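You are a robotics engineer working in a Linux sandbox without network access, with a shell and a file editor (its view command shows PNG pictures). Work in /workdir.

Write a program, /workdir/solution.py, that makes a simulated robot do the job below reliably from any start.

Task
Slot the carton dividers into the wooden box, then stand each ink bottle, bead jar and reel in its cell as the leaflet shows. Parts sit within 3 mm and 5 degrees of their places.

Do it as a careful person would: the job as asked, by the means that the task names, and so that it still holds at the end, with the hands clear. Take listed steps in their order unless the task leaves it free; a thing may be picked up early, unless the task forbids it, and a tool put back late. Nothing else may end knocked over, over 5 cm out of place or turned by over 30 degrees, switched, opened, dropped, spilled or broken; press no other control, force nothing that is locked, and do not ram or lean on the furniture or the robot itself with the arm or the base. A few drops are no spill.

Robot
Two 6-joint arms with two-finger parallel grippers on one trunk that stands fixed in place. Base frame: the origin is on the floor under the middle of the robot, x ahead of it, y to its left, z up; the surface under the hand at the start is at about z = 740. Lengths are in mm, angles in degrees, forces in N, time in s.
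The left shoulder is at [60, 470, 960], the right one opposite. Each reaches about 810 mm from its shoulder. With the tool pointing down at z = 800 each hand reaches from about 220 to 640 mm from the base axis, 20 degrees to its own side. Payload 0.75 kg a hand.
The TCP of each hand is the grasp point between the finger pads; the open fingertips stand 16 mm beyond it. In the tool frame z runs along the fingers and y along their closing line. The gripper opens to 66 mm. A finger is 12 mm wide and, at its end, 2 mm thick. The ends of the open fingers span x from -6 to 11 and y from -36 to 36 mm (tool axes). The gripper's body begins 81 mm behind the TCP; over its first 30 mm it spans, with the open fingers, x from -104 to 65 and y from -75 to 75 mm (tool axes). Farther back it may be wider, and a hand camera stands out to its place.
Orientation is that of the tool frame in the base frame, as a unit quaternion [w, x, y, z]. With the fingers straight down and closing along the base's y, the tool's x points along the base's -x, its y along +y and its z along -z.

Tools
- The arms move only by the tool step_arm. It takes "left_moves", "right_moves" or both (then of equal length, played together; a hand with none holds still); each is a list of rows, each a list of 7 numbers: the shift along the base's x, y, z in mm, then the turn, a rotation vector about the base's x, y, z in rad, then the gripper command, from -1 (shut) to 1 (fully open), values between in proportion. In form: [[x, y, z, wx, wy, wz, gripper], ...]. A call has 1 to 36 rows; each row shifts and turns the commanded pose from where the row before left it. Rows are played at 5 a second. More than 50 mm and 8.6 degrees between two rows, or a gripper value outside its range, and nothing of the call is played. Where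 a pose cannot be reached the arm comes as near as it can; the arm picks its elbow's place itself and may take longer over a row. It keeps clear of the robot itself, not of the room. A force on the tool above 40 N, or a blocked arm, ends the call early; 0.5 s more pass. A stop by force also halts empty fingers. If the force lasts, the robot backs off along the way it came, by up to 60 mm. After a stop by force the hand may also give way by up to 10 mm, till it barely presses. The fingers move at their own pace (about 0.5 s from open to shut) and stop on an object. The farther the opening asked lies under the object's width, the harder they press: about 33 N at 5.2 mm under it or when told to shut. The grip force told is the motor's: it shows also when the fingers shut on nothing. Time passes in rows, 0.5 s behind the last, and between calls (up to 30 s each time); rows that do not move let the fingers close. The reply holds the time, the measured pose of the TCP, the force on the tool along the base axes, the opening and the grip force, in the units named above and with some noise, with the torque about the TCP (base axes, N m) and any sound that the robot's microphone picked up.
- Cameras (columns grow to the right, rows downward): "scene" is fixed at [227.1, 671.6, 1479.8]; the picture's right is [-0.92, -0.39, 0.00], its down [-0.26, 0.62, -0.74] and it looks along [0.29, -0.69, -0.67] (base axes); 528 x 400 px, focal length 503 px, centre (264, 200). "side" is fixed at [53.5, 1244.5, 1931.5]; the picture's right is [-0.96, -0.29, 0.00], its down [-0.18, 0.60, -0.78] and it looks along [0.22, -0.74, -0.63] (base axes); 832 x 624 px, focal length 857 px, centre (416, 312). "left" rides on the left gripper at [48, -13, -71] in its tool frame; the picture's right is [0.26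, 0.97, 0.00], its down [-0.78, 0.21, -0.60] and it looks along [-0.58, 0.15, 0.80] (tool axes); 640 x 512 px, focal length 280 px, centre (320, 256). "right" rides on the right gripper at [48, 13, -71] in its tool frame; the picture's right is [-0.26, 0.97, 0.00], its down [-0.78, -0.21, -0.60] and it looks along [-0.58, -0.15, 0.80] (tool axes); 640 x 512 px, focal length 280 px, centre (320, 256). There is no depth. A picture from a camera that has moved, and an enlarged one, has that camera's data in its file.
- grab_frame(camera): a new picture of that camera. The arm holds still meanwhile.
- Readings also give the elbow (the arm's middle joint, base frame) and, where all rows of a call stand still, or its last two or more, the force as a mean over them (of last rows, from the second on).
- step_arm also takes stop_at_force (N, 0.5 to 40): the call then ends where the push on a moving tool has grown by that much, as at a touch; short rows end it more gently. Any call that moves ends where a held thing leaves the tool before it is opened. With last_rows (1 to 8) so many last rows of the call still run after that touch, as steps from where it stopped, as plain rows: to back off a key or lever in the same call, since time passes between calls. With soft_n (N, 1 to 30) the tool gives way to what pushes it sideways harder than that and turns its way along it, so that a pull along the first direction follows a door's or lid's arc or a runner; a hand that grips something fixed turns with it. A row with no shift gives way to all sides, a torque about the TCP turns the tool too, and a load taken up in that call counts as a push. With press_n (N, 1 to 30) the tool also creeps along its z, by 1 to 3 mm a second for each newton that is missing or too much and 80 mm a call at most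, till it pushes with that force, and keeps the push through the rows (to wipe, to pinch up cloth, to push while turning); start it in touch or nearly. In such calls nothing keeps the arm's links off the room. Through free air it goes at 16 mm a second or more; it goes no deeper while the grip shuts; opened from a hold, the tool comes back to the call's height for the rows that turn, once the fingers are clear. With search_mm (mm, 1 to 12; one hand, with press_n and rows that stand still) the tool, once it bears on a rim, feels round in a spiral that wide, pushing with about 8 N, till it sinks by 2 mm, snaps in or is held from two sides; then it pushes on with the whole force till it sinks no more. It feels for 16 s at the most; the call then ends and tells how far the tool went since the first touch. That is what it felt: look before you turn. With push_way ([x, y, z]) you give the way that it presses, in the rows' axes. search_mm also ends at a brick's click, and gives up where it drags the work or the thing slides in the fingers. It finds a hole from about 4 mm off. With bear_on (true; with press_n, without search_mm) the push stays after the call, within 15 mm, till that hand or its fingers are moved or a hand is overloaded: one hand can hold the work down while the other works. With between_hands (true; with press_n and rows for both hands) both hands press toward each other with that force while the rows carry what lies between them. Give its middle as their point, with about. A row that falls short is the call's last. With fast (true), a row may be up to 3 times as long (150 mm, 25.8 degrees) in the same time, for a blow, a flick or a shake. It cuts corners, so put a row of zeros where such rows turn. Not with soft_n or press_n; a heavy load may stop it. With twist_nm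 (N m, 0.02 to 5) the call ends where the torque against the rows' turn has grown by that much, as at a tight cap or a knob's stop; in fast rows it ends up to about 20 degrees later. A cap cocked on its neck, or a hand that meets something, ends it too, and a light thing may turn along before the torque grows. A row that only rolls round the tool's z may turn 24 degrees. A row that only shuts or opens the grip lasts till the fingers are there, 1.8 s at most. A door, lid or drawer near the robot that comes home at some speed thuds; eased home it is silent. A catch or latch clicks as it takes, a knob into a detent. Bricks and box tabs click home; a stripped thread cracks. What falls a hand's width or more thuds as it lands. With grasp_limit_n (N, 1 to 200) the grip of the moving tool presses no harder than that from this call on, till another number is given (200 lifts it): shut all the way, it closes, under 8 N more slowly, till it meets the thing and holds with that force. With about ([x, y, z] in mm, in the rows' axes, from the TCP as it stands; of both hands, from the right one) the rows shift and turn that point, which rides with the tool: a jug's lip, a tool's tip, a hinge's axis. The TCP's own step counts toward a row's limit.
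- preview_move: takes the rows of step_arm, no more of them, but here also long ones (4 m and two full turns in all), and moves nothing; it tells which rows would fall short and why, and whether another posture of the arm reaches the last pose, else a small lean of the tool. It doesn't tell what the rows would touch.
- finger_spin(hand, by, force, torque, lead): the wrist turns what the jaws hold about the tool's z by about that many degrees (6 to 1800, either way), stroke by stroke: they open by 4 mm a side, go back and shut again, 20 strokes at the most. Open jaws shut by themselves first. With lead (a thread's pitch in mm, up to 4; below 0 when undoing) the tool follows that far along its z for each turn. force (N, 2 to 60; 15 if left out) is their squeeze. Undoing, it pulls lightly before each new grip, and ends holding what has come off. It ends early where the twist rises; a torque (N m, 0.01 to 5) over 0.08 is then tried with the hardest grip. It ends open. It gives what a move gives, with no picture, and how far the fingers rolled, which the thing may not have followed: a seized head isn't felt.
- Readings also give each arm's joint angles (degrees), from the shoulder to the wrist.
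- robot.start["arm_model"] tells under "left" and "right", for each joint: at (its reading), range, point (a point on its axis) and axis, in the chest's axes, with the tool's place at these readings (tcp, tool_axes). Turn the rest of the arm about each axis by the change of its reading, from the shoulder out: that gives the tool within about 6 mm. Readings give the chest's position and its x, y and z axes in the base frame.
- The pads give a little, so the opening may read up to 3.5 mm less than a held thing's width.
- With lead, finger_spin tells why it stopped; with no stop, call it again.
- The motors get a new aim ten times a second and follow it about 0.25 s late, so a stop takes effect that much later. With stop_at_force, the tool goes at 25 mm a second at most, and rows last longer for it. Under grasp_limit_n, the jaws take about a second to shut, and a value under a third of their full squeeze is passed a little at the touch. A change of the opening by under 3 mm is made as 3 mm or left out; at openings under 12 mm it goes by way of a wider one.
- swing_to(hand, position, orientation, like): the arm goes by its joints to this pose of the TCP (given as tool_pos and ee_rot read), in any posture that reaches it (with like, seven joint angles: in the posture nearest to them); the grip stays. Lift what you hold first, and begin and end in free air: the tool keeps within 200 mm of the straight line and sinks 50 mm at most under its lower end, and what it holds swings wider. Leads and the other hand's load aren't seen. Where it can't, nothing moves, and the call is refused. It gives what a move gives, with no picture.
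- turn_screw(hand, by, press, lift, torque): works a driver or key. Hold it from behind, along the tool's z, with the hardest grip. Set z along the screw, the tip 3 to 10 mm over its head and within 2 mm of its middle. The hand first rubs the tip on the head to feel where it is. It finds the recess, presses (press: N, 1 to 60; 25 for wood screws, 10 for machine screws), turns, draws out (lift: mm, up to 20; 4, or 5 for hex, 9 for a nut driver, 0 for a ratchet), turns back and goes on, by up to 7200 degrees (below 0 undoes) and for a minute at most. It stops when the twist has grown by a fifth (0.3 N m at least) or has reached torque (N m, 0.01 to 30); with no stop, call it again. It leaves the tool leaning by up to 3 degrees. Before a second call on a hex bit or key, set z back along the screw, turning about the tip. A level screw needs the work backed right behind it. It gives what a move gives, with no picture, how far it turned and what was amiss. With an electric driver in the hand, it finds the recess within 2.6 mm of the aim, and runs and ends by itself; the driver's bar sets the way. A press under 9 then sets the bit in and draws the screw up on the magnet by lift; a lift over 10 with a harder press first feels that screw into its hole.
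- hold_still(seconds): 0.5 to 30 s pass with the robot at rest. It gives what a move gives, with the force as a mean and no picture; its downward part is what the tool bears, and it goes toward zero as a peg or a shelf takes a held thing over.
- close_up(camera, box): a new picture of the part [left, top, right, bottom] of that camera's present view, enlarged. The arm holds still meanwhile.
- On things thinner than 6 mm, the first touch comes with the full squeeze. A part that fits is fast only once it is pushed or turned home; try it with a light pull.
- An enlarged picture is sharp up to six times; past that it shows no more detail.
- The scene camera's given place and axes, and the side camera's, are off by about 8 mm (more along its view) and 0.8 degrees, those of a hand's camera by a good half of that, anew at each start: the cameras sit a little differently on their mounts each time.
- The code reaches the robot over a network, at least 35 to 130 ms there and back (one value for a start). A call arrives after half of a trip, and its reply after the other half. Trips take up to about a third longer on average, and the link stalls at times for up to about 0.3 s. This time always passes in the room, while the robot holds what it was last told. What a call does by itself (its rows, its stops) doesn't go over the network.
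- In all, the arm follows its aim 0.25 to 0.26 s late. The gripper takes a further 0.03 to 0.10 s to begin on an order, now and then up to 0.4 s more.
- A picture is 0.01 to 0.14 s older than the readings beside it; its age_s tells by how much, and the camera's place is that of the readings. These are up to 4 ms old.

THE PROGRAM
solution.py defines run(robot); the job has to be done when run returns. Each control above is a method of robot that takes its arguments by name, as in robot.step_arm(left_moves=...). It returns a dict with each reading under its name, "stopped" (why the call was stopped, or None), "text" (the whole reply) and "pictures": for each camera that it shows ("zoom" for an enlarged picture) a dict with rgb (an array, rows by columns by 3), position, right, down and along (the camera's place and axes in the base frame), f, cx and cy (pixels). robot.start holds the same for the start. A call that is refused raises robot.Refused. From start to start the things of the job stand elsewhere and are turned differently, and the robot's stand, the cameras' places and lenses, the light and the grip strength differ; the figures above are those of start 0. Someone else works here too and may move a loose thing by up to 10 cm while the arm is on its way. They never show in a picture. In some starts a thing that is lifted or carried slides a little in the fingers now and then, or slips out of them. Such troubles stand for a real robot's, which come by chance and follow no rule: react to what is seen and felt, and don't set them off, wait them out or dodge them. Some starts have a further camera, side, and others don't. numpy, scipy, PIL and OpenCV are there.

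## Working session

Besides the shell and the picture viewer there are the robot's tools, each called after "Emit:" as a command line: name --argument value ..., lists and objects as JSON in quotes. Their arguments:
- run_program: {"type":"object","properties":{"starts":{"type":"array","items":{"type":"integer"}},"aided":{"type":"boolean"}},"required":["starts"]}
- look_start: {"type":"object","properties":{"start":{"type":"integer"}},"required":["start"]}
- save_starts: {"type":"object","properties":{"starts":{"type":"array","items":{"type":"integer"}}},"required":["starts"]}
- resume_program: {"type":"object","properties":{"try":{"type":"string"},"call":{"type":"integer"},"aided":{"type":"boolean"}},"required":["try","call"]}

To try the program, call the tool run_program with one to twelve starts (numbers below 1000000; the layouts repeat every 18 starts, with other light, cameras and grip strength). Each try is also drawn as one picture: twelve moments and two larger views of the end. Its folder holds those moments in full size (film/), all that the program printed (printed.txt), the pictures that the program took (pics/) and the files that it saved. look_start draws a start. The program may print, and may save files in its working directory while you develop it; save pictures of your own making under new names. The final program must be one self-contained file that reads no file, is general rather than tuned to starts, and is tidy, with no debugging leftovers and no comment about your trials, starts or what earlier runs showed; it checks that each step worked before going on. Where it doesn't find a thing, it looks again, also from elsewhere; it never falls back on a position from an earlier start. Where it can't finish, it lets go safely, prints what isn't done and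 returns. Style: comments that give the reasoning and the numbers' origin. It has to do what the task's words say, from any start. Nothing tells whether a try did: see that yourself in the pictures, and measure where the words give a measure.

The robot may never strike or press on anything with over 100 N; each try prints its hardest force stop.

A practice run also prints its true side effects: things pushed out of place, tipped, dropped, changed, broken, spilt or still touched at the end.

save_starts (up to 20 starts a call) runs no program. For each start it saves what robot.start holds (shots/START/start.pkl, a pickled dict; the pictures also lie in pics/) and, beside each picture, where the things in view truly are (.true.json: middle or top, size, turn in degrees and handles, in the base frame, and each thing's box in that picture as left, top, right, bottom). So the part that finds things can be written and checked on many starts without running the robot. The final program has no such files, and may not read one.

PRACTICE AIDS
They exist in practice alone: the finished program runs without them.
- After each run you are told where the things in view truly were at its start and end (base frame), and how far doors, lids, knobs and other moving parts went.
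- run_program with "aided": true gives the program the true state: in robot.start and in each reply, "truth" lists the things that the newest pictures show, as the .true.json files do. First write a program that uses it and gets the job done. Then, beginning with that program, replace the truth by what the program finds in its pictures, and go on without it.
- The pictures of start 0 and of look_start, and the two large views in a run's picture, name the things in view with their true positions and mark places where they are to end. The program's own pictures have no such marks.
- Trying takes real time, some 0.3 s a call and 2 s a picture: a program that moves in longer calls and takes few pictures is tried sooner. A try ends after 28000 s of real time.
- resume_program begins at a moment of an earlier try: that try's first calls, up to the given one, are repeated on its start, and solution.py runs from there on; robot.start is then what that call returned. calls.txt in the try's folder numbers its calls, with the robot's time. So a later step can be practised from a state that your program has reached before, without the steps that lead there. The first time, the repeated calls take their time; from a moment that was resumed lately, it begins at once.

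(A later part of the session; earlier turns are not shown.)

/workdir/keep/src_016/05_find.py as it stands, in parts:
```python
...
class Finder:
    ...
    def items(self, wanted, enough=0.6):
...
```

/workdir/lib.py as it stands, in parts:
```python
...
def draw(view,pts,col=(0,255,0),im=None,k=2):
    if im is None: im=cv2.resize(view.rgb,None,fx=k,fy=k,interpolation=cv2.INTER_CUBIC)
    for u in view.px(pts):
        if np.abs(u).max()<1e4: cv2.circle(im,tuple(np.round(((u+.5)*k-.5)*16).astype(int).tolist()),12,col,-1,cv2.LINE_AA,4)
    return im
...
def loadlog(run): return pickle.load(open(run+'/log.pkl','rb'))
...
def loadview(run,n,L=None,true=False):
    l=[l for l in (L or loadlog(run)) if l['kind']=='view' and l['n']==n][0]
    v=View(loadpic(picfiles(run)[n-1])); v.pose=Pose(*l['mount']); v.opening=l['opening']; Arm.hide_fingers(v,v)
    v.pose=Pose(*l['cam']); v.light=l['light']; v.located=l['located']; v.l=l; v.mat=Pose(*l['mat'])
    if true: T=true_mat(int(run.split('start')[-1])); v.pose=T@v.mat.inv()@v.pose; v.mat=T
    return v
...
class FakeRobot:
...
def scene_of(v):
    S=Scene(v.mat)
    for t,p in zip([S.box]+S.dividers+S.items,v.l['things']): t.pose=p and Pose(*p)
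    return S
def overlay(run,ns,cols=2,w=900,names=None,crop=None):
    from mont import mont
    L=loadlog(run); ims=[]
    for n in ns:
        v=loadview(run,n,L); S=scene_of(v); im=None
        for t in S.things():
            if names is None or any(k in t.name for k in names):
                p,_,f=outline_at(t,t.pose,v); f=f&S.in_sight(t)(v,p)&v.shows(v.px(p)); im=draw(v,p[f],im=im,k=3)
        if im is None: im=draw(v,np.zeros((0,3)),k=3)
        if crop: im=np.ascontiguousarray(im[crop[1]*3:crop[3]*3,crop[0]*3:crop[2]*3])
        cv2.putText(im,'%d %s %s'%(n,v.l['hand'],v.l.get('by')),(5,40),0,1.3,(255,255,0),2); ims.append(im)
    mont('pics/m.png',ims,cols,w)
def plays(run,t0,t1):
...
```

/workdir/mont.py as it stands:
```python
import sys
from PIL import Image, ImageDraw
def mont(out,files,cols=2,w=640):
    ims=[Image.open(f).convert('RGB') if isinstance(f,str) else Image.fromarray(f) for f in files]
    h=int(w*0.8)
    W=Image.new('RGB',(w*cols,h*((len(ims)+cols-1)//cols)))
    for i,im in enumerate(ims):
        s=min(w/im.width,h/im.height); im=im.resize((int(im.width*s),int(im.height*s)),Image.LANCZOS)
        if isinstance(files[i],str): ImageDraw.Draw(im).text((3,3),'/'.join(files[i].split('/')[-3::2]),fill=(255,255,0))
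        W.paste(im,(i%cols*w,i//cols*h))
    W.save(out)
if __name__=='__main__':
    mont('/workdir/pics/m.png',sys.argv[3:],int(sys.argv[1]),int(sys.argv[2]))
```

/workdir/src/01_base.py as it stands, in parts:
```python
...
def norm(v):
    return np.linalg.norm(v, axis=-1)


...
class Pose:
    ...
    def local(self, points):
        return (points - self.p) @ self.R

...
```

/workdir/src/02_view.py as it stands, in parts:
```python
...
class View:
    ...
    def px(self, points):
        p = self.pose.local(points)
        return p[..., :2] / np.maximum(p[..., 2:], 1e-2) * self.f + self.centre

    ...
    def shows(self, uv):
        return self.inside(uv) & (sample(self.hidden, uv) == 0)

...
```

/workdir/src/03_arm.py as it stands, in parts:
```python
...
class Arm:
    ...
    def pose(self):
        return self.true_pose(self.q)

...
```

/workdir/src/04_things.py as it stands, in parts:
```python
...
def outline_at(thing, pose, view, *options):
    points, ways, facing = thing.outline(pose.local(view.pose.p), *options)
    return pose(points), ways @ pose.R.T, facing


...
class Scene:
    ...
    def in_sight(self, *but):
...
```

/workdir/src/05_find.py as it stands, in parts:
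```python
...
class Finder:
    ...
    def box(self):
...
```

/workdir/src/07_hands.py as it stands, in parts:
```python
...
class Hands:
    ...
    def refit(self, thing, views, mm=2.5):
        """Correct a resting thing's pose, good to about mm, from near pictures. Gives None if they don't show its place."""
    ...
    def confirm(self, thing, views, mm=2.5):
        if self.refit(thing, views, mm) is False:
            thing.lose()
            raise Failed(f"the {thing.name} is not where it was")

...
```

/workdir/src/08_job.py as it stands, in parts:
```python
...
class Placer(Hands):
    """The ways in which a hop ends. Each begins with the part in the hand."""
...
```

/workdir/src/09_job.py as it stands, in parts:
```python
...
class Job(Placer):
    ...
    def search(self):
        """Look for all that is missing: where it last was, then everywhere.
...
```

```bash
cd /workdir && cat > exp/t40.py <<'E'
from lib import *
import re,collections
rows=[]; seq=[]
for f in sorted(glob.glob(sys.argv[1])):
    cur=None
    for l in open(f):
        m=re.match(r'\S+ p\d+ (\w+) (bottle|jar|reel) ([LR])(\d+)(\w?) x(\S+) h(\d+)>',l)
        if m: cur=m.groups(); tries=[]; seq.append((cur,tries))
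        m=re.search(r'down \[(.*?)\]',l)
        if m: down=np.array(m.group(1).split(),float)
        m=re.search(r'placed \[(.*?)\]',l)
        if m: tries.append(np.r_[np.array(m.group(1).split(),float),down])
seq=[(c,np.array(t)) for c,t in seq if t]
print(collections.Counter(len(t) for c,t in seq))
F=np.array([t[0] for c,t in seq]); print('first',np.percentile(norm(F[:,:3]),[50,75,90,95,99]))
for key in (lambda c:c[1],lambda c:c[2]+c[4],lambda c:c[0]+c[2]):
    G=collections.defaultdict(list)
    for c,t in seq: G[key(c)].append(t[0])
    for k,v in sorted(G.items()):
        v=np.array(v); print(k,len(v),np.median(v[:,:3],0),v[:,:2].std(0),'down',v[:,3:].mean(0),v[:,3:].std(0))
A=np.array([np.r_[t[0,:2],t[1,:2]] for c,t in seq if len(t)>1]); print(A[:25]); print(np.linalg.lstsq(A[:,:2],A[:,2:],rcond=None)[0])
ok=norm(F[:,:2])<4
print(np.linalg.lstsq(np.c_[F[ok,3:],np.ones(ok.sum())],F[ok,:2],rcond=None)[0].T)
E
./py exp/t40.py 'runs/02[12]_*/printed.txt'
```

```text
Counter({1: 249, 2: 20, 3: 10})
first [0.82 1.15 1.61 1.86 2.22]
bottle 94 [ 0.07 -0.19  0.14] [0.74 0.88] down [-0.1   0.08 -0.98 -0.04 -0.02 -0.04] [0.59 0.5  0.69 0.26 0.27 0.2 ]
jar 91 [ 0.06 -0.01  0.34] [0.66 0.66] down [-0.08 -0.01 -1.2  -0.04 -0.1  -0.07] [0.53 0.5  0.54 0.22 0.24 0.19]
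reel 94 [0.06 0.14 0.22] [0.58 0.55] down [-0.03 -0.06 -0.98 -0.06 -0.08 -0.03] [0.47 0.47 0.7  0.23 0.21 0.18]
L 18 [-0.05 -0.03  0.29] [0.59 0.46] down [ 0.07  0.09 -1.05  0.04 -0.05  0.01] [0.47 0.38 0.65 0.13 0.24 0.14]
Lf 41 [ 0.08 -0.02  0.14] [0.7  0.73] down [-0.09 -0.02 -1.04 -0.05 -0.   -0.01] [0.47 0.46 0.58 0.21 0.23 0.16]
R 103 [0.06 0.04 0.3 ] [0.59 0.63] down [-0.06 -0.07 -1.06 -0.07 -0.12 -0.07] [0.52 0.5  0.71 0.24 0.22 0.19]
Rf 117 [ 0.1  -0.03  0.18] [0.71 0.81] down [-0.1   0.06 -1.06 -0.04 -0.05 -0.05] [0.57 0.5  0.64 0.25 0.26 0.21]
blackR 25 [0.01 0.13 0.28] [0.65 0.64] down [ 0.02  0.05 -0.89  0.   -0.13 -0.04] [0.44 0.47 0.64 0.24 0.19 0.2 ]
blueR 23 [ 0.01 -0.07  0.14] [0.78 0.85] down [-0.14  0.17 -1.11 -0.   -0.02 -0.02] [0.62 0.44 0.8  0.27 0.22 0.15]
brownL 9 [0.12 0.13 0.14] [0.43 0.35] down [-0.06 -0.04 -0.81 -0.04 -0.   -0.03] [0.35 0.53 0.81 0.16 0.22 0.1 ]
brownR 14 [0.   0.51 0.11] [0.6  0.51] down [ 0.07 -0.23 -0.87 -0.16 -0.08 -0.1 ] [0.4  0.49 0.56 0.24 0.26 0.26]
greenL 2 [ 0.55 -0.22  0.  ] [0.42 0.61] down [-0.21 -0.03 -0.46 -0.38  0.47 -0.07] [0.08 0.4  0.3  0.33 0.29 0.04]
greenR 22 [ 0.15 -0.32  0.15] [0.73 0.95] down [-0.05  0.   -0.84 -0.02 -0.11 -0.08] [0.59 0.55 0.59 0.27 0.28 0.25]
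greyR 23 [0.34 0.16 0.3 ] [0.56 0.41] down [-0.2  -0.11 -1.07 -0.09 -0.06  0.04] [0.52 0.39 0.72 0.16 0.16 0.15]
orangeL 4 [-0.76 -0.27  0.35] [0.77 0.27] down [ 0.16 -0.11 -1.22  0.12 -0.05  0.13] [0.7  0.27 0.43 0.07 0.24 0.2 ]
orangeR 19 [ 0.26 -0.3   0.36] [0.63 0.7 ] down [-0.15  0.03 -1.16  0.01  0.03 -0.07] [0.53 0.47 0.44 0.19 0.23 0.16]
pinkL 8 [-0.45  0.26  0.32] [0.31 0.43] down [ 0.26 -0.19 -0.96 -0.02 -0.05  0.05] [0.23 0.31 0.47 0.09 0.17 0.11]
pinkR 15 [0.07 0.26 0.34] [0.43 0.52] down [-0.28 -0.03 -1.04 -0.08 -0.07 -0.07] [0.31 0.43 0.54 0.18 0.17 0.18]
purpleL 2 [-0.19 -0.14  0.52] [0.53 0.28] down [ 0.22 -0.08 -1.62  0.1  -0.14  0.01] [0.58 0.35 0.   0.14 0.07 0.07]
purpleR 21 [ 0.2  -0.01  0.48] [0.71 0.63] down [ 0.03  0.08 -1.37 -0.1  -0.14 -0.14] [0.47 0.44 0.57 0.23 0.2  0.16]
redL 6 [0.09 0.12 0.13] [0.38 0.94] down [-0.1  -0.1  -1.2  -0.19 -0.09 -0.1 ] [0.49 0.65 0.4  0.19 0.18 0.1 ]
redR 18 [ 0.09 -0.33  0.14] [0.72 0.81] down [-0.06  0.07 -0.75 -0.15 -0.13 -0.1 ] [0.64 0.54 0.73 0.17 0.28 0.2 ]
tealL 10 [ 0.13 -0.41  0.32] [0.78 0.62] down [-0.08  0.15 -1.07  0.09 -0.23  0.03] [0.59 0.28 0.44 0.14 0.17 0.16]
tealR 12 [-0.01  0.57  0.25] [0.59 0.74] down [-0.25 -0.17 -1.39 -0.17 -0.17 -0.19] [0.61 0.85 0.66 0.29 0.37 0.24]
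whiteL 4 [ 0.14 -0.18  0.26] [0.04 0.26] down [-0.15  0.23 -0.76 -0.12  0.05  0.03] [0.31 0.36 0.58 0.18 0.03 0.09]
whiteR 19 [-0.13 -0.19  0.19] [0.54 0.62] down [ 0.05 -0.08 -1.22 -0.05 -0.12 -0.08] [0.52 0.46 0.76 0.28 0.23 0.13]
yellowL 14 [ 0.29 -0.04  0.06] [0.82 0.86] down [-0.18  0.1  -1.17 -0.01  0.11 -0.05] [0.41 0.41 0.66 0.16 0.17 0.18]
yellowR 9 [-0.13 -0.6   0.14] [0.51 0.7 ] down [-0.03  0.12 -1.1   0.19  0.15  0.15] [0.71 0.42 0.46 0.26 0.25 0.19]
[[ 2.02 -0.62 -0.11 -1.82]
 [ 0.87  1.34 -0.17 -0.19]
 [-0.13  1.94  1.54  1.54]
 [ 0.61  1.47  0.98  1.8 ]
 [-0.55 -1.52  0.9   1.17]
 [ 1.35  1.27  0.4   0.07]
 [-1.45  0.77  1.1   0.22]
 [-0.83  1.34 -0.12 -0.13]
 [ 1.05 -1.95  0.09  1.32]
 [ 0.77  1.62 -0.92 -0.4 ]
 [ 1.77 -0.02  0.06 -0.27]
 [ 1.48  0.96 -0.26  0.82]
 [ 0.06 -1.88  0.28 -0.3 ]
 [ 1.45  1.31 -0.62  0.26]
 [ 1.41 -2.19 -3.13 -0.68]
 [ 1.12 -1.6   1.41  1.76]
 [ 0.74  1.48 -1.13  0.75]
 [ 1.68  0.68  0.1  -0.68]
 [ 1.27 -1.53 -1.05 -1.47]
 [ 0.5  -2.33 -1.8   0.71]
 [ 1.62 -0.96 -1.13 -1.31]
 [ 1.46  0.68  1.52  0.82]
 [ 1.64  1.02  0.09 -0.17]
 [ 1.81  0.16 -0.45 -0.08]
 [-1.83  1.24 -2.01  1.72]]
[[-0.11 -0.09]
 [ 0.2   0.14]]
[[-0.91 -0.01 -0.01 -0.03 -0.22 -0.28  0.02]
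 [ 0.06 -0.96 -0.01  0.15  0.28 -0.11  0.  ]]
```

```bash
cd /workdir && cat >> exp/t40.py <<'E'
AL=np.concatenate([t for c,t in seq]); loose=np.abs(AL[:,3:5]).max(1)>0.62
print('loose',loose.mean(),'err loose',np.percentile(norm(AL[loose,:2]),[50,90]),'tight',np.percentile(norm(AL[~loose,:2]),[50,90,97]))
print('z miss',np.percentile(AL[loose,5],[10,50,90]),np.percentile(AL[~loose,5],[10,50,90]))
print('resid',(AL[:,:2]+AL[:,3:5])[loose].std(0),(AL[:,:2]+AL[:,3:5])[~loose].std(0))
E
./py exp/t40.py 'runs/02[12]_*/printed.txt' | tail -3
./py - <<'E'
from lib import *
np.set_printoptions(precision=1)
n=0
for run in ('runs/022_start165','runs/022_start168'):
    L=loadlog(run); cur=[]
    for l in L:
        if l['kind']=='settle':
            if l['n']==0: 
                if len(cur)>=4 and cur[0][-1]<830 and cur[0][-2]==4 and n<12: print(np.array(cur)[:,:3].ravel()); n+=1
                cur=[]
            cur.append(np.r_[l['miss']*[1,1,1,57,57,57],l['tries'],l['p'][2]])
E
```

```text
loose 0.25705329153605017 err loose [1.22 1.98] tight [0.68 1.4  1.88]
z miss [-2.27 -1.27 -0.28] [-1.78 -0.91 -0.21]
resid [0.53 0.61] [0.53 0.6 ]
[ 0.3 -0.8 -0.1  0.6  0.2 -0.1 -0.9 -0.4 -1.1 -1.   1.  -0.9]
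[-0.4  0.2 -2.1  1.3  0.8  1.5  1.3  0.8  1.4  0.9 -0.5  0.5]
[-0.4 -0.3 -1.9  0.3  1.3 -0.9 -0.2  0.1 -1.7  0.4 -0.2 -1.4]
[-1.2 -2.  -2.2  0.9  0.7 -2.5 -1.   0.1 -0.  -1.   0.1  0.1]
[-1.3 -0.2 -1.2  1.   0.6 -0.5  1.4  1.3 -0.5 -0.1  0.4 -1.1]
[-0.9  0.5 -1.3 -0.8  0.5 -1.3 -0.1 -0.5 -1.7  1.4 -1.  -1.4]
[-1.8  0.4 -1.   0.7  1.3  0.2  1.3 -0.8 -0.8  1.3 -0.8 -0.8]
[ 0.2  1.2  0.6 -1.4 -0.6 -1.   1.3  0.5  0.4 -0.6 -0.3 -0.7]
[ 0.1  1.7 -0.5  0.8  0.4 -0.6  0.7  0.3 -0.8 -1.5 -2.3 -2.4 -0.3  0.8 -1.2]
[-0.1  0.  -2.1 -0.3 -0.1 -2.4 -0.6 -1.5 -1.4  0.2  0.3  0.2]
[-0.9 -1.3 -3.7 -0.9 -1.3 -3.7 -1.1 -1.4 -3.6 -1.4 -1.4 -3.5]
[-0.   0.9 -0.2 -0.3  1.1 -0.2  0.  -1.  -1.   0.8  0.2 -0.1]
```

```bash
cd /workdir && awk '/black reel [LR]/{f=1} f' runs/022_start168/printed.txt | grep -v 'refit box' | grep -vE 'refit (red|yellow|blue|pink|teal|purple|orange|white|brown|grey)' | cut -c1-170 | head -110
```

```text
986/689 p272 black reel R12 x0 h41>(0.1)
993/692 p273   refit black reel True [0.21 0.25 -0.15] 0.9399999976158142 54 0.92 0.92
997/695 p274   refit black reel True [0.15 0.36 -0.27] 1.0 54 1.0 1.0
998/696 p274   at grasp [0.79 -0.03 0.42 -0.24 -0.34 -0.15]
1000/697 p274   shut 32.0 28.6 26.1
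1008/703 p277   hold black reel 0.68 0.91 0.58 [2.42 0.35 -1.98] [0.51 -1.41 -0.1] opening 28.5
1010/706 p279   hold black reel 1.05 1.05 0.87 [2.28 -0.06 -1.96] [-0.43 -1.39 0.09] opening 28.5
1013/709 p281   hold black reel 0.99 0.99 0.76 [2.05 -0.03 -1.77] [-0.14 -1.15 0.03] opening 28.5
1018/714 p281   down [-0.27 -0.25 -1.36 -0.3 -0.25 -0.42] [1.9 -0.9 -0.9]
1020/717 p283   refit black reel True [0.96 -0.53 0.23] 0.8600000143051147 57 0.84 0.84
1020/717 p283   placed [0.95 -0.56 0.23]
1036/727 p287   seat 0.9900000095367432 42 [[-91.5 -0.0 0.32] [91.5 -0.01 -0.15]]
1036/727 p287   seat 0.9599999785423279 88 [[-91.5 -0.01 0.77] [91.5 -0.08 -0.79]]
1036/727 p287   seat 1.0 71 [[-69.0 -0.29 0.25] [69.0 -0.24 0.29]]
1036/727 p287   seat 0.9800000190734863 55 [[-69.0 0.2 0.24] [69.0 0.24 0.48]]
1036/727 p287   seat 0.9399999976158142 55 [[-69.0 -0.33 0.44] [69.0 -0.15 0.44]]
1036/727 p287   refit green bottle True [-0.52 0.03 0.06] 0.7300000190734863 102 0.66 0.66
1036/727 p287   refit black reel True [-4.15 0.17 -0.03] 0.800000011920929 76 0.34 0.65
1036/727 p287 errors [0.09 0.04 0.38 0.42 0.5 1.35 1.0 1.21 0.84 0.71 0.9 1.09 0.72 1.11 1.05 1.17 3.22] [-19.54 0.24 -0.21] [0.0 0.0 0.05]
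1036/727 p287 black reel R12 x0 h41>(0.1)
1042/729 p288   refit black reel True [0.35 -0.06 -0.07] 0.8299999833106995 47 0.76 0.76
1046/732 p289   refit black reel True [0.15 0.16 0.0] 0.9200000166893005 44 0.86 0.86
1046/733 p289   at grasp [0.13 -0.29 0.15 -0.26 0.06 0.19]
1048/734 p289   shut 32.0 28.5 25.7
1055/740 p292   hold black reel 0.94 0.94 0.6 [-1.34 -0.14 -2.28] [0.26 -0.25 -0.06] opening 28.5
1057/743 p294   hold black reel 1.06 1.06 0.87 [-1.61 -0.13 -2.14] [-0.06 -0.32 0.01] opening 28.5
1059/746 p296   hold black reel 0.86 0.86 0.59 [-1.45 0.07 -2.55] [-0.05 -0.22 0.01] opening 28.5
1062/748 p296   down [-0.52 0.33 -0.75 0.06 -0.2 0.19] [-1.8 -3.0 -0.1]
1064/751 p298   refit black reel True [0.79 -0.91 0.44] 0.800000011920929 58 0.67 0.67
1064/751 p298   placed [0.77 -0.93 0.44]
1081/761 p302   seat 0.949999988079071 46 [[-91.5 -0.0 0.56] [91.5 -0.02 -0.49]]
1081/761 p302   seat 0.949999988079071 93 [[-91.5 -0.02 1.11] [91.5 -0.1 -0.79]]
1081/761 p302   seat 1.0 70 [[-69.0 -0.25 0.19] [69.0 -0.22 0.22]]
1081/761 p302   seat 0.9599999785423279 54 [[-69.0 0.28 0.22] [69.0 0.26 0.44]]
1081/761 p302   seat 0.9800000190734863 54 [[-69.0 -0.29 0.38] [69.0 -0.13 0.51]]
1081/761 p302   refit green bottle True [0.87 -0.75 -0.46] 0.7400000095367432 117 0.67 0.67
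1081/761 p302   refit black reel True [2.46 0.59 -0.19] 0.7699999809265137 81 0.64 0.64
1081/761 p302 errors [0.04 0.17 0.31 0.43 0.49 1.45 1.28 2.19 0.87 0.76 1.04 1.07 0.73 1.02 1.09 1.23 3.28] [-19.57 0.17 -0.21] [0.0 0.0 0.08]
1081/761 p302 green bottle R32f x0 h50>(0.4)
1088/763 p303   refit green bottle True [0.3 -0.08 0.06] 0.9100000262260437 32 0.88 0.88
1093/768 p304   refit green bottle True [-0.03 0.61 0.08] 0.8700000047683716 31 0.86 0.86
1093/768 p304   at grasp [0.58 -0.66 -0.3 -0.02 0.07 -0.2]
1095/769 p304   shut 20.6 19.4 26.3
1101/775 p307   hold green bottle 0.85 0.85 0.57 [-0.22 -0.21 -1.04] [-0.09 -0.31 -0.06] opening 19.4
1104/778 p309   hold green bottle 0.89 0.89 0.48 [-0.07 -0.27 -1.44] [0.28 -0.51 0.17] opening 19.4
1107/782 p311   hold green bottle 0.78 0.78 0.66 [-0.46 -0.57 -0.95] [0.28 -0.11 0.17] opening 19.4
1111/786 p311   down [0.4 -0.16 -0.53 -0.28 -0.45 -0.16] [-1.1 -0.3 -0.9]
1113/789 p313   refit green bottle True [0.04 -0.9 0.36] 0.8799999952316284 52 0.93 0.93
1113/789 p313   placed [0.02 -0.91 0.36]
1116/790 p313 black reel R16 x0 h41>(0.1)
1126/793 p314   refit black reel True [0.46 -0.11 -0.07] 0.8999999761581421 54 0.84 0.84
1131/797 p315   refit black reel True [0.04 0.05 0.07] 0.8999999761581421 51 0.85 0.85
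1132/798 p315   at grasp [-0.03 -0.21 1.03 0.66 -0.6 0.1]
1133/799 p315   shut 32.0 28.5 26.1
1140/805 p318   hold black reel 0.92 0.92 0.63 [0.9 0.36 -0.31] [0.3 -0.07 -0.08] opening 28.5
1142/808 p320   hold black reel 1.14 1.14 0.95 [1.45 -0.12 -0.32] [-0.11 -2.8 0.03] opening 28.5
1145/812 p322   hold black reel 0.96 0.96 0.74 [1.58 0.06 -0.64] [-0.08 -2.84 0.02] opening 28.5
1147/813 p322   down [0.03 -0.48 -0.74 0.01 0.17 -0.22] [-1.8 0.1 1.4]
1149/816 p324   refit black reel True [0.0 0.01 0.45] 0.9399999976158142 58 0.94 0.94
1149/816 p324   placed [0.0 0.01 0.45]
1166/826 p328   seat 0.9800000190734863 45 [[-91.5 0.02 0.58] [91.5 -0.0 -0.28]]
1166/826 p328   seat 0.9700000286102295 93 [[-91.49 0.01 1.27] [91.49 -0.09 -0.8]]
1166/826 p328   seat 0.9800000190734863 69 [[-69.0 -0.3 0.28] [69.0 -0.25 0.24]]
1166/826 p328   seat 0.9599999785423279 55 [[-69.0 0.21 0.18] [69.0 0.21 0.54]]
1166/826 p328   seat 1.0 53 [[-69.0 -0.31 0.49] [69.0 -0.2 0.45]]
1166/826 p328   refit green bottle True [-0.44 -0.07 0.15] 0.75 99 0.71 0.71
1166/826 p328   refit black reel True [0.02 0.89 0.11] 0.699999988079071 70 0.58 0.58
1166/826 p328 errors [0.15 0.24 0.38 0.42 0.53 1.47 1.41 1.17 0.88 0.85 1.07 1.09 0.83 1.07 1.11 1.22 1.06] [-19.62 0.23 -0.22] [0.0 0.0 0.08]
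                                                                                                                                                                          
All parts are in place.
```

```bash
cd /workdir && ./py - <<'E'
from lib import *
from mont import mont
run='runs/022_start168'; L=loadlog(run); ims=[]
for n in (282,283,285,287,297,298,300,302,323,324,326,328):
    v=loadview(run,n,L); S=scene_of(v); t=S.items[11]; t.pose=S.box.pose@t.home
    p,_,f=outline_at(t,t.pose,v); f=f&S.in_sight(t)(v,p)&v.shows(v.px(p)); im=draw(v,p[f],k=3)
    uv=v.px(t.pose(t.hull)); c=(uv.min(0)+uv.max(0))/2*3; h=np.ptp(uv,axis=0).max()*3*.7
    M=np.array([[200/h,0,200-c[0]*200/h],[0,200/h,200-c[1]*200/h]]); im=cv2.warpAffine(im,M,(400,400),flags=cv2.INTER_AREA)
    im=(255*(im/255.)**.6).astype('u1'); cv2.putText(im,'%d %s'%(n,v.l['hand']),(5,25),0,.8,(255,255,0),2); ims.append(im)
mont('pics/m.png',ims,4,400)
E
```

```text
(no output)
```

View /workdir/pics/m.png

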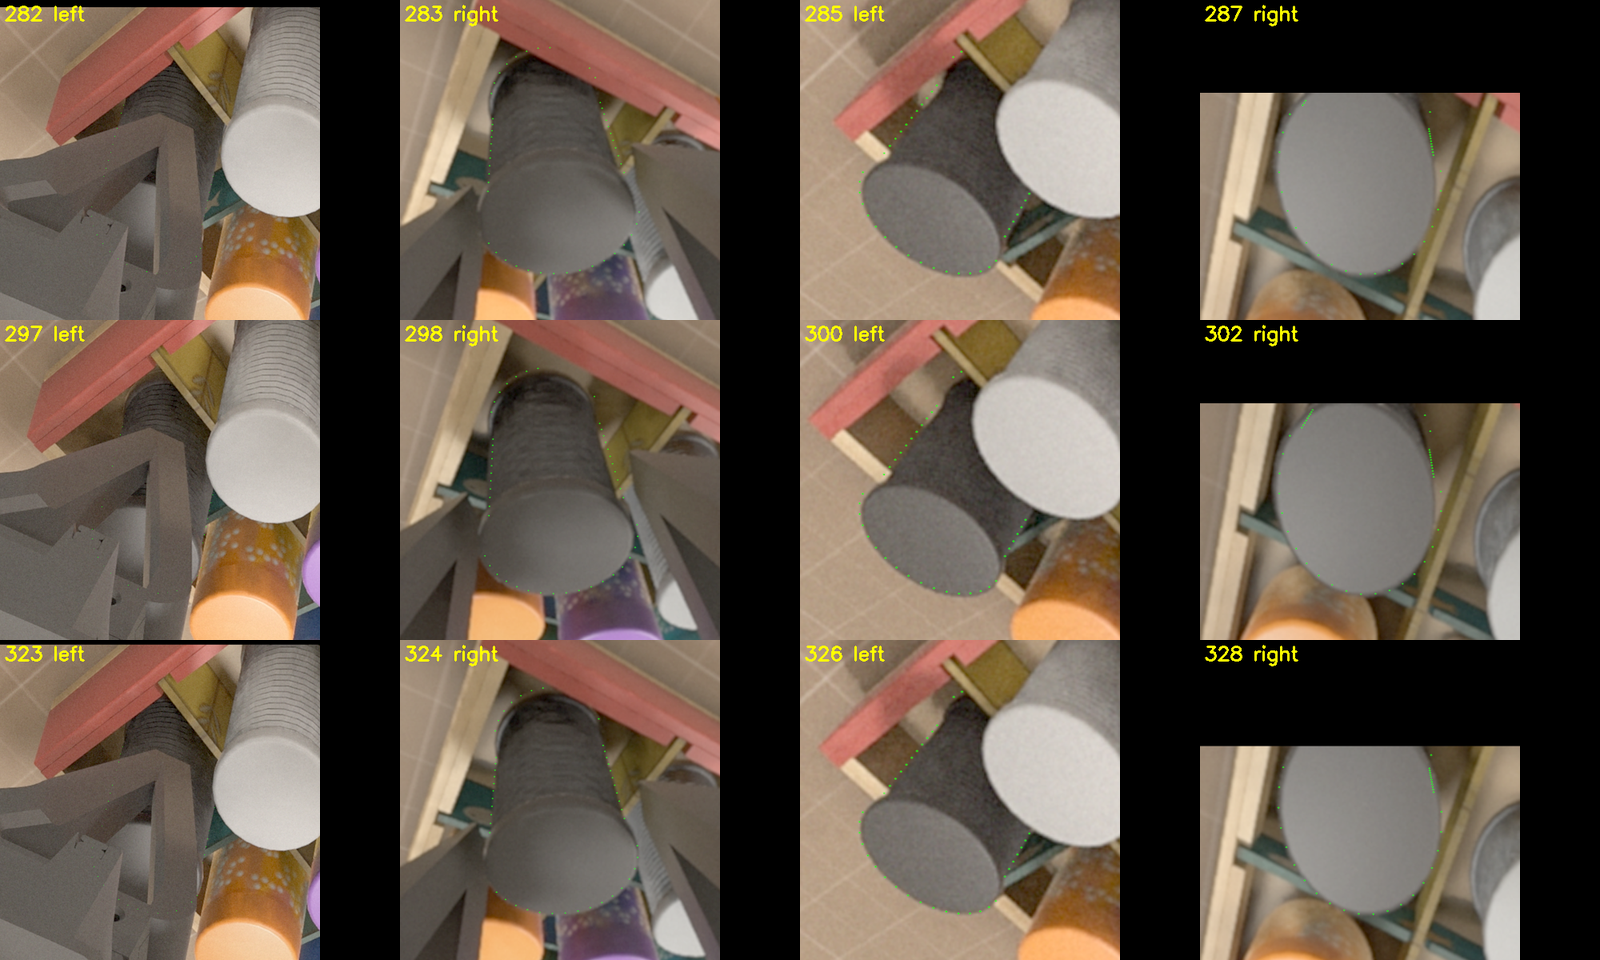

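```bash
cd /workdir && ./py - <<'E'
from lib import *
from mont import mont
run='runs/022_start168'; L=loadlog(run); ims=[]
for ns in ((285,287),(300,302)):
    V=[loadview(run,n,L) for n in ns]; S=scene_of(V[-1]); t=S.items[11]; H=Placer(FakeRobot(6),S)
    H.confirm(S.box,V,1.2); H.refit(t,V); print(S.box.pose.local(t.pose.p)-t.home.p)
    for v in V:
        im=None
        v.rgb=(255*(v.rgb/255.)**.6).astype('u1')
        for pose,col in ((S.box.pose@t.home,(0,255,0)),(t.pose,(255,0,0))):
            p,_,f=outline_at(t,pose,v); f=f&S.in_sight(t)(v,p)&v.shows(v.px(p)); im=draw(v,p[f],col,im,k=3); im=draw(v,p[f]+.1,col,im,k=3)
        uv=v.px(t.pose(t.hull)); c=(uv.min(0)+uv.max(0))/2*3; h=np.ptp(uv,axis=0).max()*3*.6
        M=np.array([[280/h,0,350-c[0]*280/h],[0,280/h,280-c[1]*280/h]]); im=cv2.warpAffine(im,M,(700,560),flags=cv2.INTER_AREA); ims.append(im)
mont('pics/m.png',ims,2,700)
E
sed -n 1,135p src/04_things.py
```

```text
0/0 p0   refit box True [3.91 -0.05 -0.01] 0.9399999976158142 332 0.45 0.89
0/0 p0   refit black reel True [-4.15 0.17 -0.03] 0.800000011920929 76 0.34 0.65
[-3.2  -0.27  0.19]
0/0 p0   refit box True [-2.35 -0.36 -0.01] 0.9300000071525574 320 0.48 0.83
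0/0 p0   refit black reel True [2.46 0.59 -0.19] 0.7699999809265137 81 0.64 0.64
[ 3.25 -0.41  0.25]
# ---------------------------------------------------------------- the things (sizes as measured in close-ups)

PITCH = 45.0                        # of the cells
FLOOR, RIM = 5.0, 27.0              # heights in the box, over the mat
BOX_OUTER, BOX_INNER = np.array([72.5, 95.0]), np.array([66.5, 89.0])
CARD, CARD_HEIGHT = 2.0, 22.0
IN_CELL = 8.0                       # as far as an item can be from the middle of its cell


def block_distance(points, middles, halves):
    d = np.abs(points[..., None, :] - middles) - halves
    return (norm(np.maximum(d, 0)) + np.minimum(d.max(-1), 0)).min(-1)


class Thing:
    """Something rigid, made of blocks. Its pose is None while nobody knows where it is."""

    def __init__(self, name, middles, halves):
        self.name, self.colour, self.pose, self.last_pose = name, name, None, None
        self.home = None            # a part's place in the box's frame; for the box, where it was found
        self.middles, self.halves = np.array(middles, float), np.array(halves, float)
        self.hull = corners((self.middles - self.halves).min(0), (self.middles + self.halves).max(0))
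        self.middle = self.hull.mean(0)
        self.size = norm(self.hull[0] - self.middle)

    @property
    def centre(self):
        return self.pose(self.middle)

    @property
    def stands(self):
        return self.pose.R[2, 2] > 0.9

    def lose(self):
        self.pose, self.last_pose = None, self.pose

    def distance(self, points):
        return block_distance(self.pose.local(points), self.middles, self.halves)

    def hides(self, eye, points):
        a = self.pose.local(points)[:, None]
        way = self.pose.local(eye) - a + 1e-9
        near, far = (self.middles - self.halves - 0.5 - a) / way, (self.middles + self.halves + 0.5 - a) / way
        return (np.minimum(near, far).max(-1).clip(0) < np.maximum(near, far).min(-1).clip(None, 1)).any(1)


class Box(Thing):
    """Origin on the mat under its middle, x away from the red wall."""

    def __init__(self):
        (x, y), (wide, long) = (BOX_OUTER + BOX_INNER) / 2, BOX_OUTER
        super().__init__("box", [(0, 0, FLOOR / 2), (x, 0, RIM / 2), (-x, 0, RIM / 2), (0, y, RIM / 2), (0, -y, RIM / 2)],
                         [(wide, long, FLOOR / 2)] + [(3, long, RIM / 2)] * 2 + [(wide, 3, RIM / 2)] * 2)
        self.edges = along_lines([line for x, y in (BOX_OUTER, BOX_INNER) for s in (-1, 1)
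                                  for line in (((s * x, -y, RIM), (s * x, y, RIM)), ((-x, s * y, RIM), (x, s * y, RIM)))], 4)

    def outline(self, eye):
        return *self.edges, np.ones(len(self.edges[0]), bool)


class Rack(Thing):
    """The small blocks between which a divider stands at first."""

    def __init__(self, pose):
        super().__init__("rack", [(-35, 0, 4), (35, 0, 4)], [(6.5, 8, 4)] * 2)
        self.pose = pose


class Gripper(Thing):
    """A shut hand, as something that the other hand has to keep clear of."""

    def __init__(self):
        blocks = np.r_[BODY, [[(-13, -16, -14), (14, 16, 15.4)], [(-24, -29, -62), (22, 29, -14)]]]
        super().__init__("hand", blocks.mean(1), np.ptp(blocks, axis=1) / 2)


class Divider(Thing):
    """Origin in the middle of its lower edge, x along it, z up."""

    PLAY = np.array([1.5, 0.4, 1.5, 0.01, 0.03, 0.006])     # how it may sit otherwise in the fingers than thought

    def __init__(self, name, half, slots):
        super().__init__(name, [(0, 0, CARD_HEIGHT / 2)], [(half, CARD / 2, CARD_HEIGHT / 2)])
        self.half, self.slots = half, np.array(slots)
        self.skin = along_lines([((-half, 0, z), (half, 0, z)) for z in (0, CARD_HEIGHT)], 6)[0]
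        lengthwise = [((-half, y, z), (half, y, z)) for y in (-1, 1) for z in (0, CARD_HEIGHT)]
        ends = [((x, y, 1), (x, y, CARD_HEIGHT - 1)) for x in (-half, half) for y in (-1, 1)]
        self.edges = [np.concatenate(part) for part in zip(along_lines(lengthwise, 4), along_lines(ends, 2))]

    def outline(self, eye, fine=True):
        """The edges of those faces that the eye sees."""
        points, ways = self.edges
        toward, out = eye - points, np.sign(points - self.middle)
        faces = toward * out > 0
        return points, ways, faces[:, 1] | np.where(ways[:, 0] > 0.5, faces[:, 2], faces[:, 0])


class Item(Thing):
    """A bottle, jar or reel. Origin in the middle of its foot, z up its axis."""

    PLAY = np.array([1.2, 0.5, 1.2, 0.012, 0.02, 0.012])
    # Drums as radius, bottom, top, and the rounding of their lower and upper edge (0: no edge to be seen).
    DRUMS = {"bottle": [(16.0, 0, 36.4, 1.6, 4.5), (10.3, 36.4, 58, 0, 1.9)],
             "jar": [(17.0, 0, 47, 2.1, 2.1)],
             "reel": [(16.0, 0, 4, 1, 0), (15.0, 4, 48, 0, 0), (16.0, 48, 52, 0, 1.1)]}

    def __init__(self, colour, kind):
        self.kind, self.drums = kind, self.DRUMS[kind]
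        self.radius, self.height = self.drums[0][0], self.drums[-1][2]
        super().__init__(f"{colour} {kind}", [(0, 0, self.height / 2)], [(self.radius, self.radius, self.height / 2)])
        self.colour = colour
        self.hull = self.skin = np.concatenate([ring(12) * r + Z * z for r, low, high, _, _ in self.drums for z in (low, high)])

    def distance(self, points):
        p = self.pose.local(points)
        d = np.array([np.stack([norm(p[..., :2]) - r, np.abs(p[..., 2] - (low + high) / 2) - (high - low) / 2], -1)
                      for r, low, high, _, _ in self.drums])
        return (norm(np.maximum(d, 0)) + np.minimum(d.max(-1), 0)).min(0)

    def hides(self, eye, points):
        way = unit(eye - points)
        nearest = ((self.centre - points) * way).sum(1)
        steps = np.clip(nearest[:, None] + np.arange(-24, 25, 4), 0, norm(eye - points)[:, None])
        return self.distance(points[:, None] + steps[..., None] * way[:, None]).min(1) < 1

    def outline(self, eye, fine=True):
        """Where the lines of sight graze the drums' sides and rounded edges."""
        n = 32 if fine else 16
        off_axis, toward = np.hypot(eye[0], eye[1]), rot_z(np.arctan2(eye[1], eye[0]))
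        out, parts = ring(n) @ toward.T, []
        for r, low, high, below, above in self.drums:
            for z, rounding, up in ((low, below, -1), (high, above, 1)):
                if rounding:
                    core = out * (r - rounding) + Z * (z - up * rounding)
                    outward, upward = ((eye - core) * out).sum(1), (eye[2] - core[:, 2]) * up
```

View /workdir/pics/m.png

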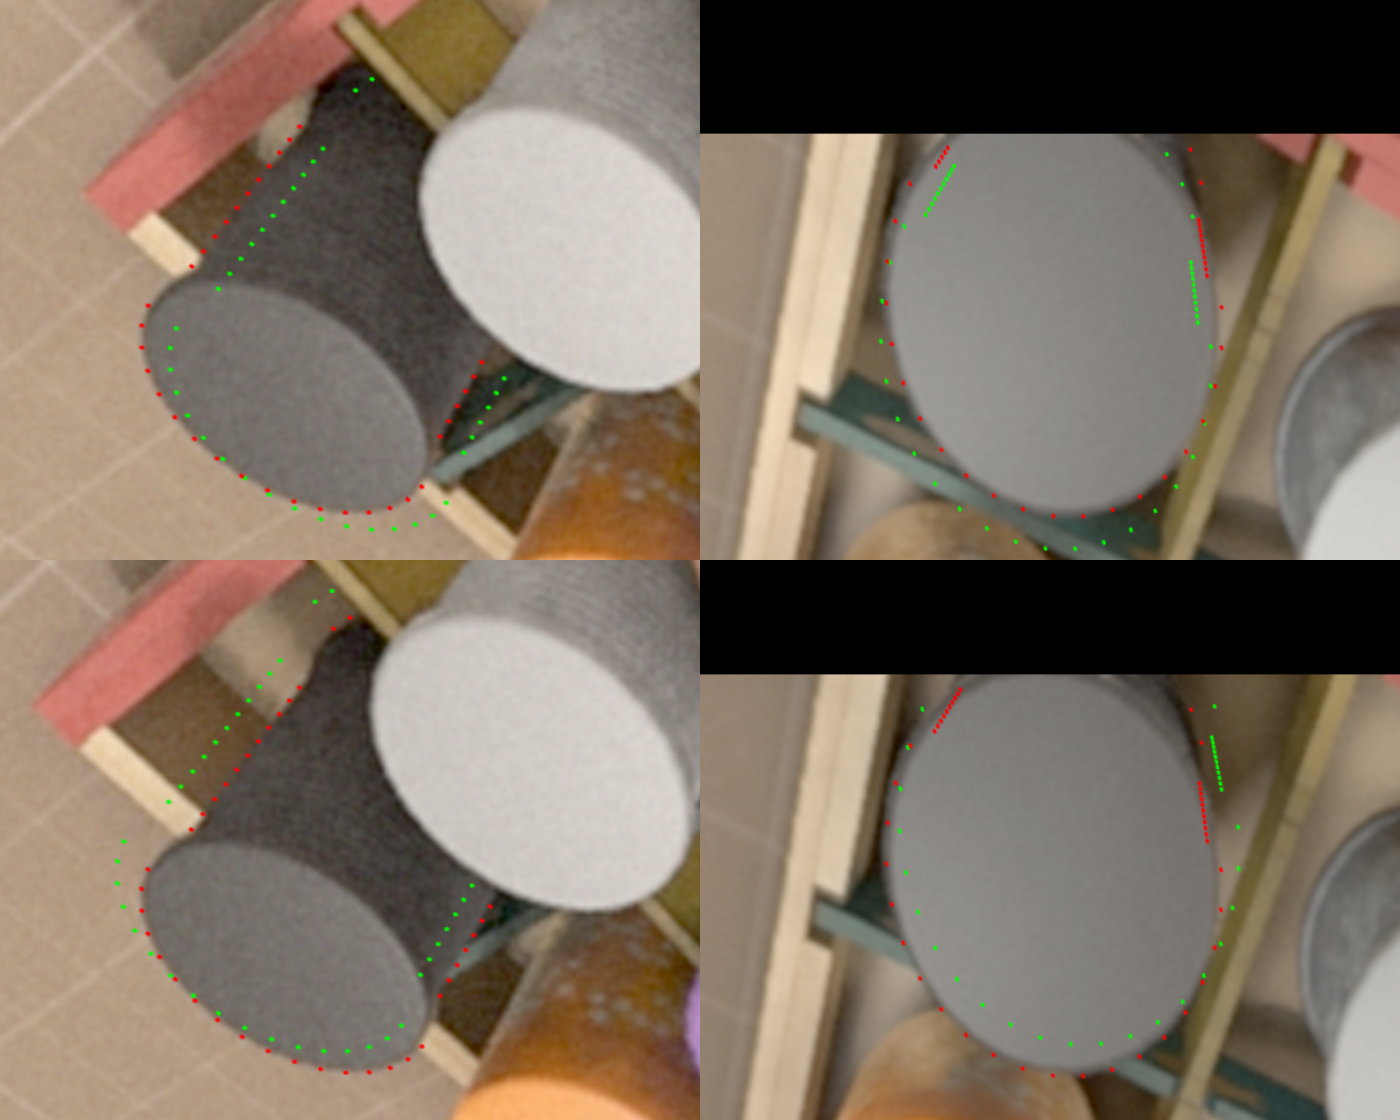

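```bash
cd /workdir && awk '/grey reel [LR]/{f=1} f' runs/022_start168/printed.txt | grep -E 'refit box|[LR][0-9]+f? x' | cut -c1-170 | head -40; echo; grep -h 'refit box' runs/02[12]_*/printed.txt | wc -l;  ./py - <<'E'
import glob,re,numpy as np
for f in sorted(glob.glob('runs/02[12]_*/printed.txt')):
    if '021_start141' in f: continue
    items=False
    for l in open(f):
        m=re.match(r'\S+ p\d+ (\w+) (bottle|jar|reel|divider) ([LR])',l)
        if m: items=m.group(2)!='divider'; cur=m.group(1)
        m=re.search(r'refit box \w+ \[(.*?)\]',l)
        if m and items and np.linalg.norm(np.array(m.group(1).split(),float))>.7: print(f[5:17],cur,l.strip())
E
grep -n "def fit_at_rest" -A22 src/04_things.py src/05_find.py
```

```text
430/315 p136 grey reel R16f x0 h41>484,-177(6.2)
485/332 p141 green bottle R130 x0 h26>441,116L(26.3)
530/351 p146 green bottle L44f x0 h26>341,-61(9.6)
569/370 p151 green bottle R32f x0 h50>(0.3)
602/387 p156   refit box True [0.06 0.02 -0.01] 0.9900000095367432 165 0.96 0.96
604/390 p158   refit box True [-0.03 -0.07 -0.01] 1.0 186 1.0 1.0
607/394 p160   refit box True [-0.01 0.01 -0.01] 1.0 177 1.0 1.0
615/403 p162   refit box True [-0.01 0.08 -0.01] 1.0 191 1.0 1.0
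617/404 p162 red bottle R44 x0 h50>(4.5)
641/417 p167   refit box True [0.0 -0.14 -0.0] 1.0 27 1.0 1.0
644/420 p169   refit box True [-0.01 -0.06 0.0] 1.0 50 0.99 0.99
646/423 p171   refit box True [-0.02 0.05 0.0] 0.9800000190734863 71 0.88 0.88
653/431 p173   refit box True [-0.09 -0.03 0.01] 0.9599999785423279 79 0.84 0.84
655/432 p173 blue bottle R24f x0 h50>(0.1)
674/446 p178   refit box True [0.11 0.11 0.0] 0.9900000095367432 200 0.96 0.96
677/449 p180   refit box True [-0.02 0.06 -0.0] 0.9900000095367432 205 0.98 0.98
682/456 p182   refit box True [-0.06 0.02 -0.0] 0.9599999785423279 213 0.93 0.93
689/464 p184   refit box True [0.13 0.01 -0.0] 0.949999988079071 204 0.91 0.91
693/466 p184 teal jar R28f x0 h36>(0.3)
713/481 p189   refit box True [0.09 -0.16 -0.0] 0.9900000095367432 205 0.97 0.97
716/484 p191   refit box True [-0.02 0.01 -0.01] 1.0 147 1.0 1.0
719/488 p193   refit box True [-0.04 -0.01 -0.01] 0.9700000286102295 113 0.83 0.83
723/493 p195   refit box True [0.01 0.01 -0.01] 0.9599999785423279 122 0.78 0.78
746/504 p199 purple jar R20 x0 h36>(0.2)
764/517 p204   refit box True [0.16 0.08 0.0] 0.9900000095367432 140 0.96 0.96
767/520 p206   refit box True [-0.15 0.21 0.0] 0.9599999785423279 124 0.88 0.88
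770/524 p208   refit box True [-0.15 -0.03 0.0] 0.9700000286102295 72 0.92 0.92
776/530 p210   refit box True [0.13 0.04 0.0] 1.0 66 0.99 0.99
782/537 p212   refit box True [-0.07 -0.04 0.0] 1.0 64 1.0 1.0
785/538 p212 pink jar R40 x0 h43>(3.1)
817/560 p220   refit box True [0.0 -0.32 0.0] 1.0 78 1.0 1.0
820/563 p222   refit box True [0.03 -0.03 0.0] 0.9700000286102295 96 0.85 0.85
822/566 p224   refit box True [0.1 -0.01 0.0] 0.9700000286102295 140 0.96 0.96
827/571 p226   refit box True [0.04 0.01 0.01] 0.9800000190734863 140 0.95 0.95
829/572 p226 orange jar R12f x0 h36>(0.0)
857/587 p231   refit box True [-0.06 0.17 -0.0] 1.0 159 1.0 1.0
860/590 p233   refit box True [-0.04 0.06 -0.0] 0.9599999785423279 122 0.89 0.89
862/593 p235   refit box True [0.04 -0.14 -0.0] 0.9300000071525574 101 0.79 0.79
867/598 p237   refit box True [-0.06 0.13 -0.0] 0.9300000071525574 99 0.65 0.65
869/599 p237 brown reel L58 x0 h48>(12.3)

2249
021_start144 pink 765/539 p216   refit box True [0.86 0.03 -0.0] 0.8299999833106995 98 0.58 0.58
021_start147 teal 741/467 p182   refit box True [0.01 0.93 0.0] 0.7900000214576721 56 0.68 0.68
021_start147 teal 746/472 p184   refit box True [0.01 -1.29 0.0] 0.8500000238418579 48 0.58 0.58
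021_start150 black 993/664 p251   refit box True [0.38 0.6 0.0] 0.9700000286102295 196 0.93 0.93
022_start161 brown 746/558 p230   refit box True [-0.75 -0.05 -0.0] 0.7699999809265137 101 0.7 0.7
022_start168 black 1013/709 p281   refit box True [-3.77 0.1 -0.0] 0.6100000143051147 123 0.41 0.43
022_start168 black 1036/727 p287   refit box True [3.91 -0.05 -0.01] 0.9399999976158142 332 0.45 0.89
022_start168 black 1059/746 p296   refit box True [2.5 0.21 0.0] 0.7300000190734863 98 0.58 0.64
022_start168 black 1081/761 p302   refit box True [-2.35 -0.36 -0.01] 0.9300000071525574 320 0.48 0.83
src/05_find.py:50:def fit_at_rest(scene, thing, pose, views, mm, reaches, rise=1e-3):
src/05_find.py-51-    """Refine the pose of a resting thing. Its height and tilt are only open if it leans. Gives the pose and the fit."""
src/05_find.py-52-    centre, hinge = Pose(pose(thing.middle), pose.R), unit(np.cross(Z, pose.R[:, 2]))
src/05_find.py-53-    leans = 0.02 < abs(pose.R[2, 2]) < 0.995
src/05_find.py-54-
src/05_find.py-55-    def placed(x):
src/05_find.py-56-        return centre.nudged(np.r_[0, 0, 0, x[4] * hinge]).nudged(np.r_[x[:3], x[3] * Z]) @ Pose(-thing.middle)
src/05_find.py-57-    spread = [mm, mm, mm if leans else rise, mm / thing.size, mm / thing.size if leans else 1e-5]
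src/05_find.py-58-    fit = fit_edges(lambda x, view: outline_at(thing, placed(x), view), spread, views, reaches, scene.in_sight(thing))
src/05_find.py-59-    return placed(fit.x), fit
src/05_find.py-60-
src/05_find.py-61-
src/05_find.py-62-def shade_fits(scene, item, pose, views):
src/05_find.py-63-    """White, grey and black differ by level alone. That is told best where the item is lit as the mat is."""
src/05_find.py-64-    if item.colour not in TOP_LEVELS:
src/05_find.py-65-        return True
src/05_find.py-66-    if pose.R[2, 2] > 0.9:
src/05_find.py-67-        points = pose(ring(12) * 8 + Z * item.height)
src/05_find.py-68-    else:
src/05_find.py-69-        points = pose(np.outer(np.linspace(6, item.height - 6, 12), Z) + unit(pose.R[2] * [1, 1, 0]) * (item.radius - 1))
src/05_find.py-70-    gaps = np.zeros(len(TOP_LEVELS))
src/05_find.py-71-    for view in views:
src/05_find.py-72-        uv = view.px(points)
```

```bash
cd /workdir && grep -E ' p(27[7-9]|28[0-3]|29[2-8]) ' runs/022_start168/printed.txt | grep -E 'refit|hold' | cut -c1-150; ./py - <<'E'
from lib import *
run='runs/022_start168'
for l in loadlog(run):
    if l['kind']=='view' and (274<l['n']<284 or 289<l['n']<299): print(l['n'],l['hand'],l.get('by'),l.get('moved',np.zeros(6))*[1,1,1,57,57,57])
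overlay(run,[278,279,280,281],2,800,names=['box','black'])
E
```

```text
1008/703 p277   refit box True [0.33 0.55 0.0] 0.9599999785423279 189 0.96 0.96
1008/703 p277   hold black reel 0.68 0.91 0.58 [2.42 0.35 -1.98] [0.51 -1.41 -0.1] opening 28.5
1010/706 p279   refit box True [0.02 0.08 -0.0] 0.9100000262260437 146 0.89 0.89
1010/706 p279   hold black reel 1.05 1.05 0.87 [2.28 -0.06 -1.96] [-0.43 -1.39 0.09] opening 28.5
1013/709 p281   refit box True [-3.77 0.1 -0.0] 0.6100000143051147 123 0.41 0.43
1013/709 p281   hold black reel 0.99 0.99 0.76 [2.05 -0.03 -1.77] [-0.14 -1.15 0.03] opening 28.5
1020/717 p283   refit box True [-0.26 -0.03 0.0] 0.6000000238418579 105 0.57 0.57
1020/717 p283   refit black reel True [0.96 -0.53 0.23] 0.8600000143051147 57 0.84 0.84
1055/740 p292   refit box True [0.1 -0.1 0.0] 0.9800000190734863 185 0.95 0.95
1055/740 p292   hold black reel 0.94 0.94 0.6 [-1.34 -0.14 -2.28] [0.26 -0.25 -0.06] opening 28.5
1057/743 p294   refit box True [-0.03 0.21 -0.0] 0.9399999976158142 140 0.93 0.93
1057/743 p294   hold black reel 1.06 1.06 0.87 [-1.61 -0.13 -2.14] [-0.06 -0.32 0.01] opening 28.5
1059/746 p296   refit box True [2.5 0.21 0.0] 0.7300000190734863 98 0.58 0.64
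1059/746 p296   hold black reel 0.86 0.86 0.59 [-1.45 0.07 -2.55] [-0.05 -0.22 0.01] opening 28.5
1064/751 p298   refit box True [-0.25 -0.03 0.0] 0.7200000286102295 98 0.73 0.73
1064/751 p298   refit black reel True [0.79 -0.91 0.44] 0.800000011920929 58 0.67 0.67
275 left grid [ 0.02  0.37 -0.32 -0.07  0.02 -0.04]
276 left None [0. 0. 0. 0. 0. 0.]
277 right grid [-0.17 -0.04  0.06  0.05  0.01 -0.01]
278 left None [0. 0. 0. 0. 0. 0.]
279 right grid [-0.04 -0.05  0.13 -0.    0.02  0.  ]
280 left None [0. 0. 0. 0. 0. 0.]
281 right grid [-0.06 -0.19 -0.05 -0.01  0.02 -0.02]
282 left None [0. 0. 0. 0. 0. 0.]
283 right grid [ 0.01 -0.24 -0.05  0.03  0.01 -0.04]
290 left grid [ 0.22  0.28  0.13 -0.02  0.1  -0.01]
291 left None [0. 0. 0. 0. 0. 0.]
292 right grid [-0.16  0.09 -0.23  0.15  0.02 -0.02]
293 left None [0. 0. 0. 0. 0. 0.]
294 right grid [ 0.07 -0.04 -0.05 -0.05  0.   -0.03]
295 left None [0. 0. 0. 0. 0. 0.]
296 right grid [-0.09  0.15  0.21 -0.04 -0.04  0.04]
297 left None [0. 0. 0. 0. 0. 0.]
298 right grid [ 0.11 -0.16 -0.07 -0.03  0.03  0.01]
```

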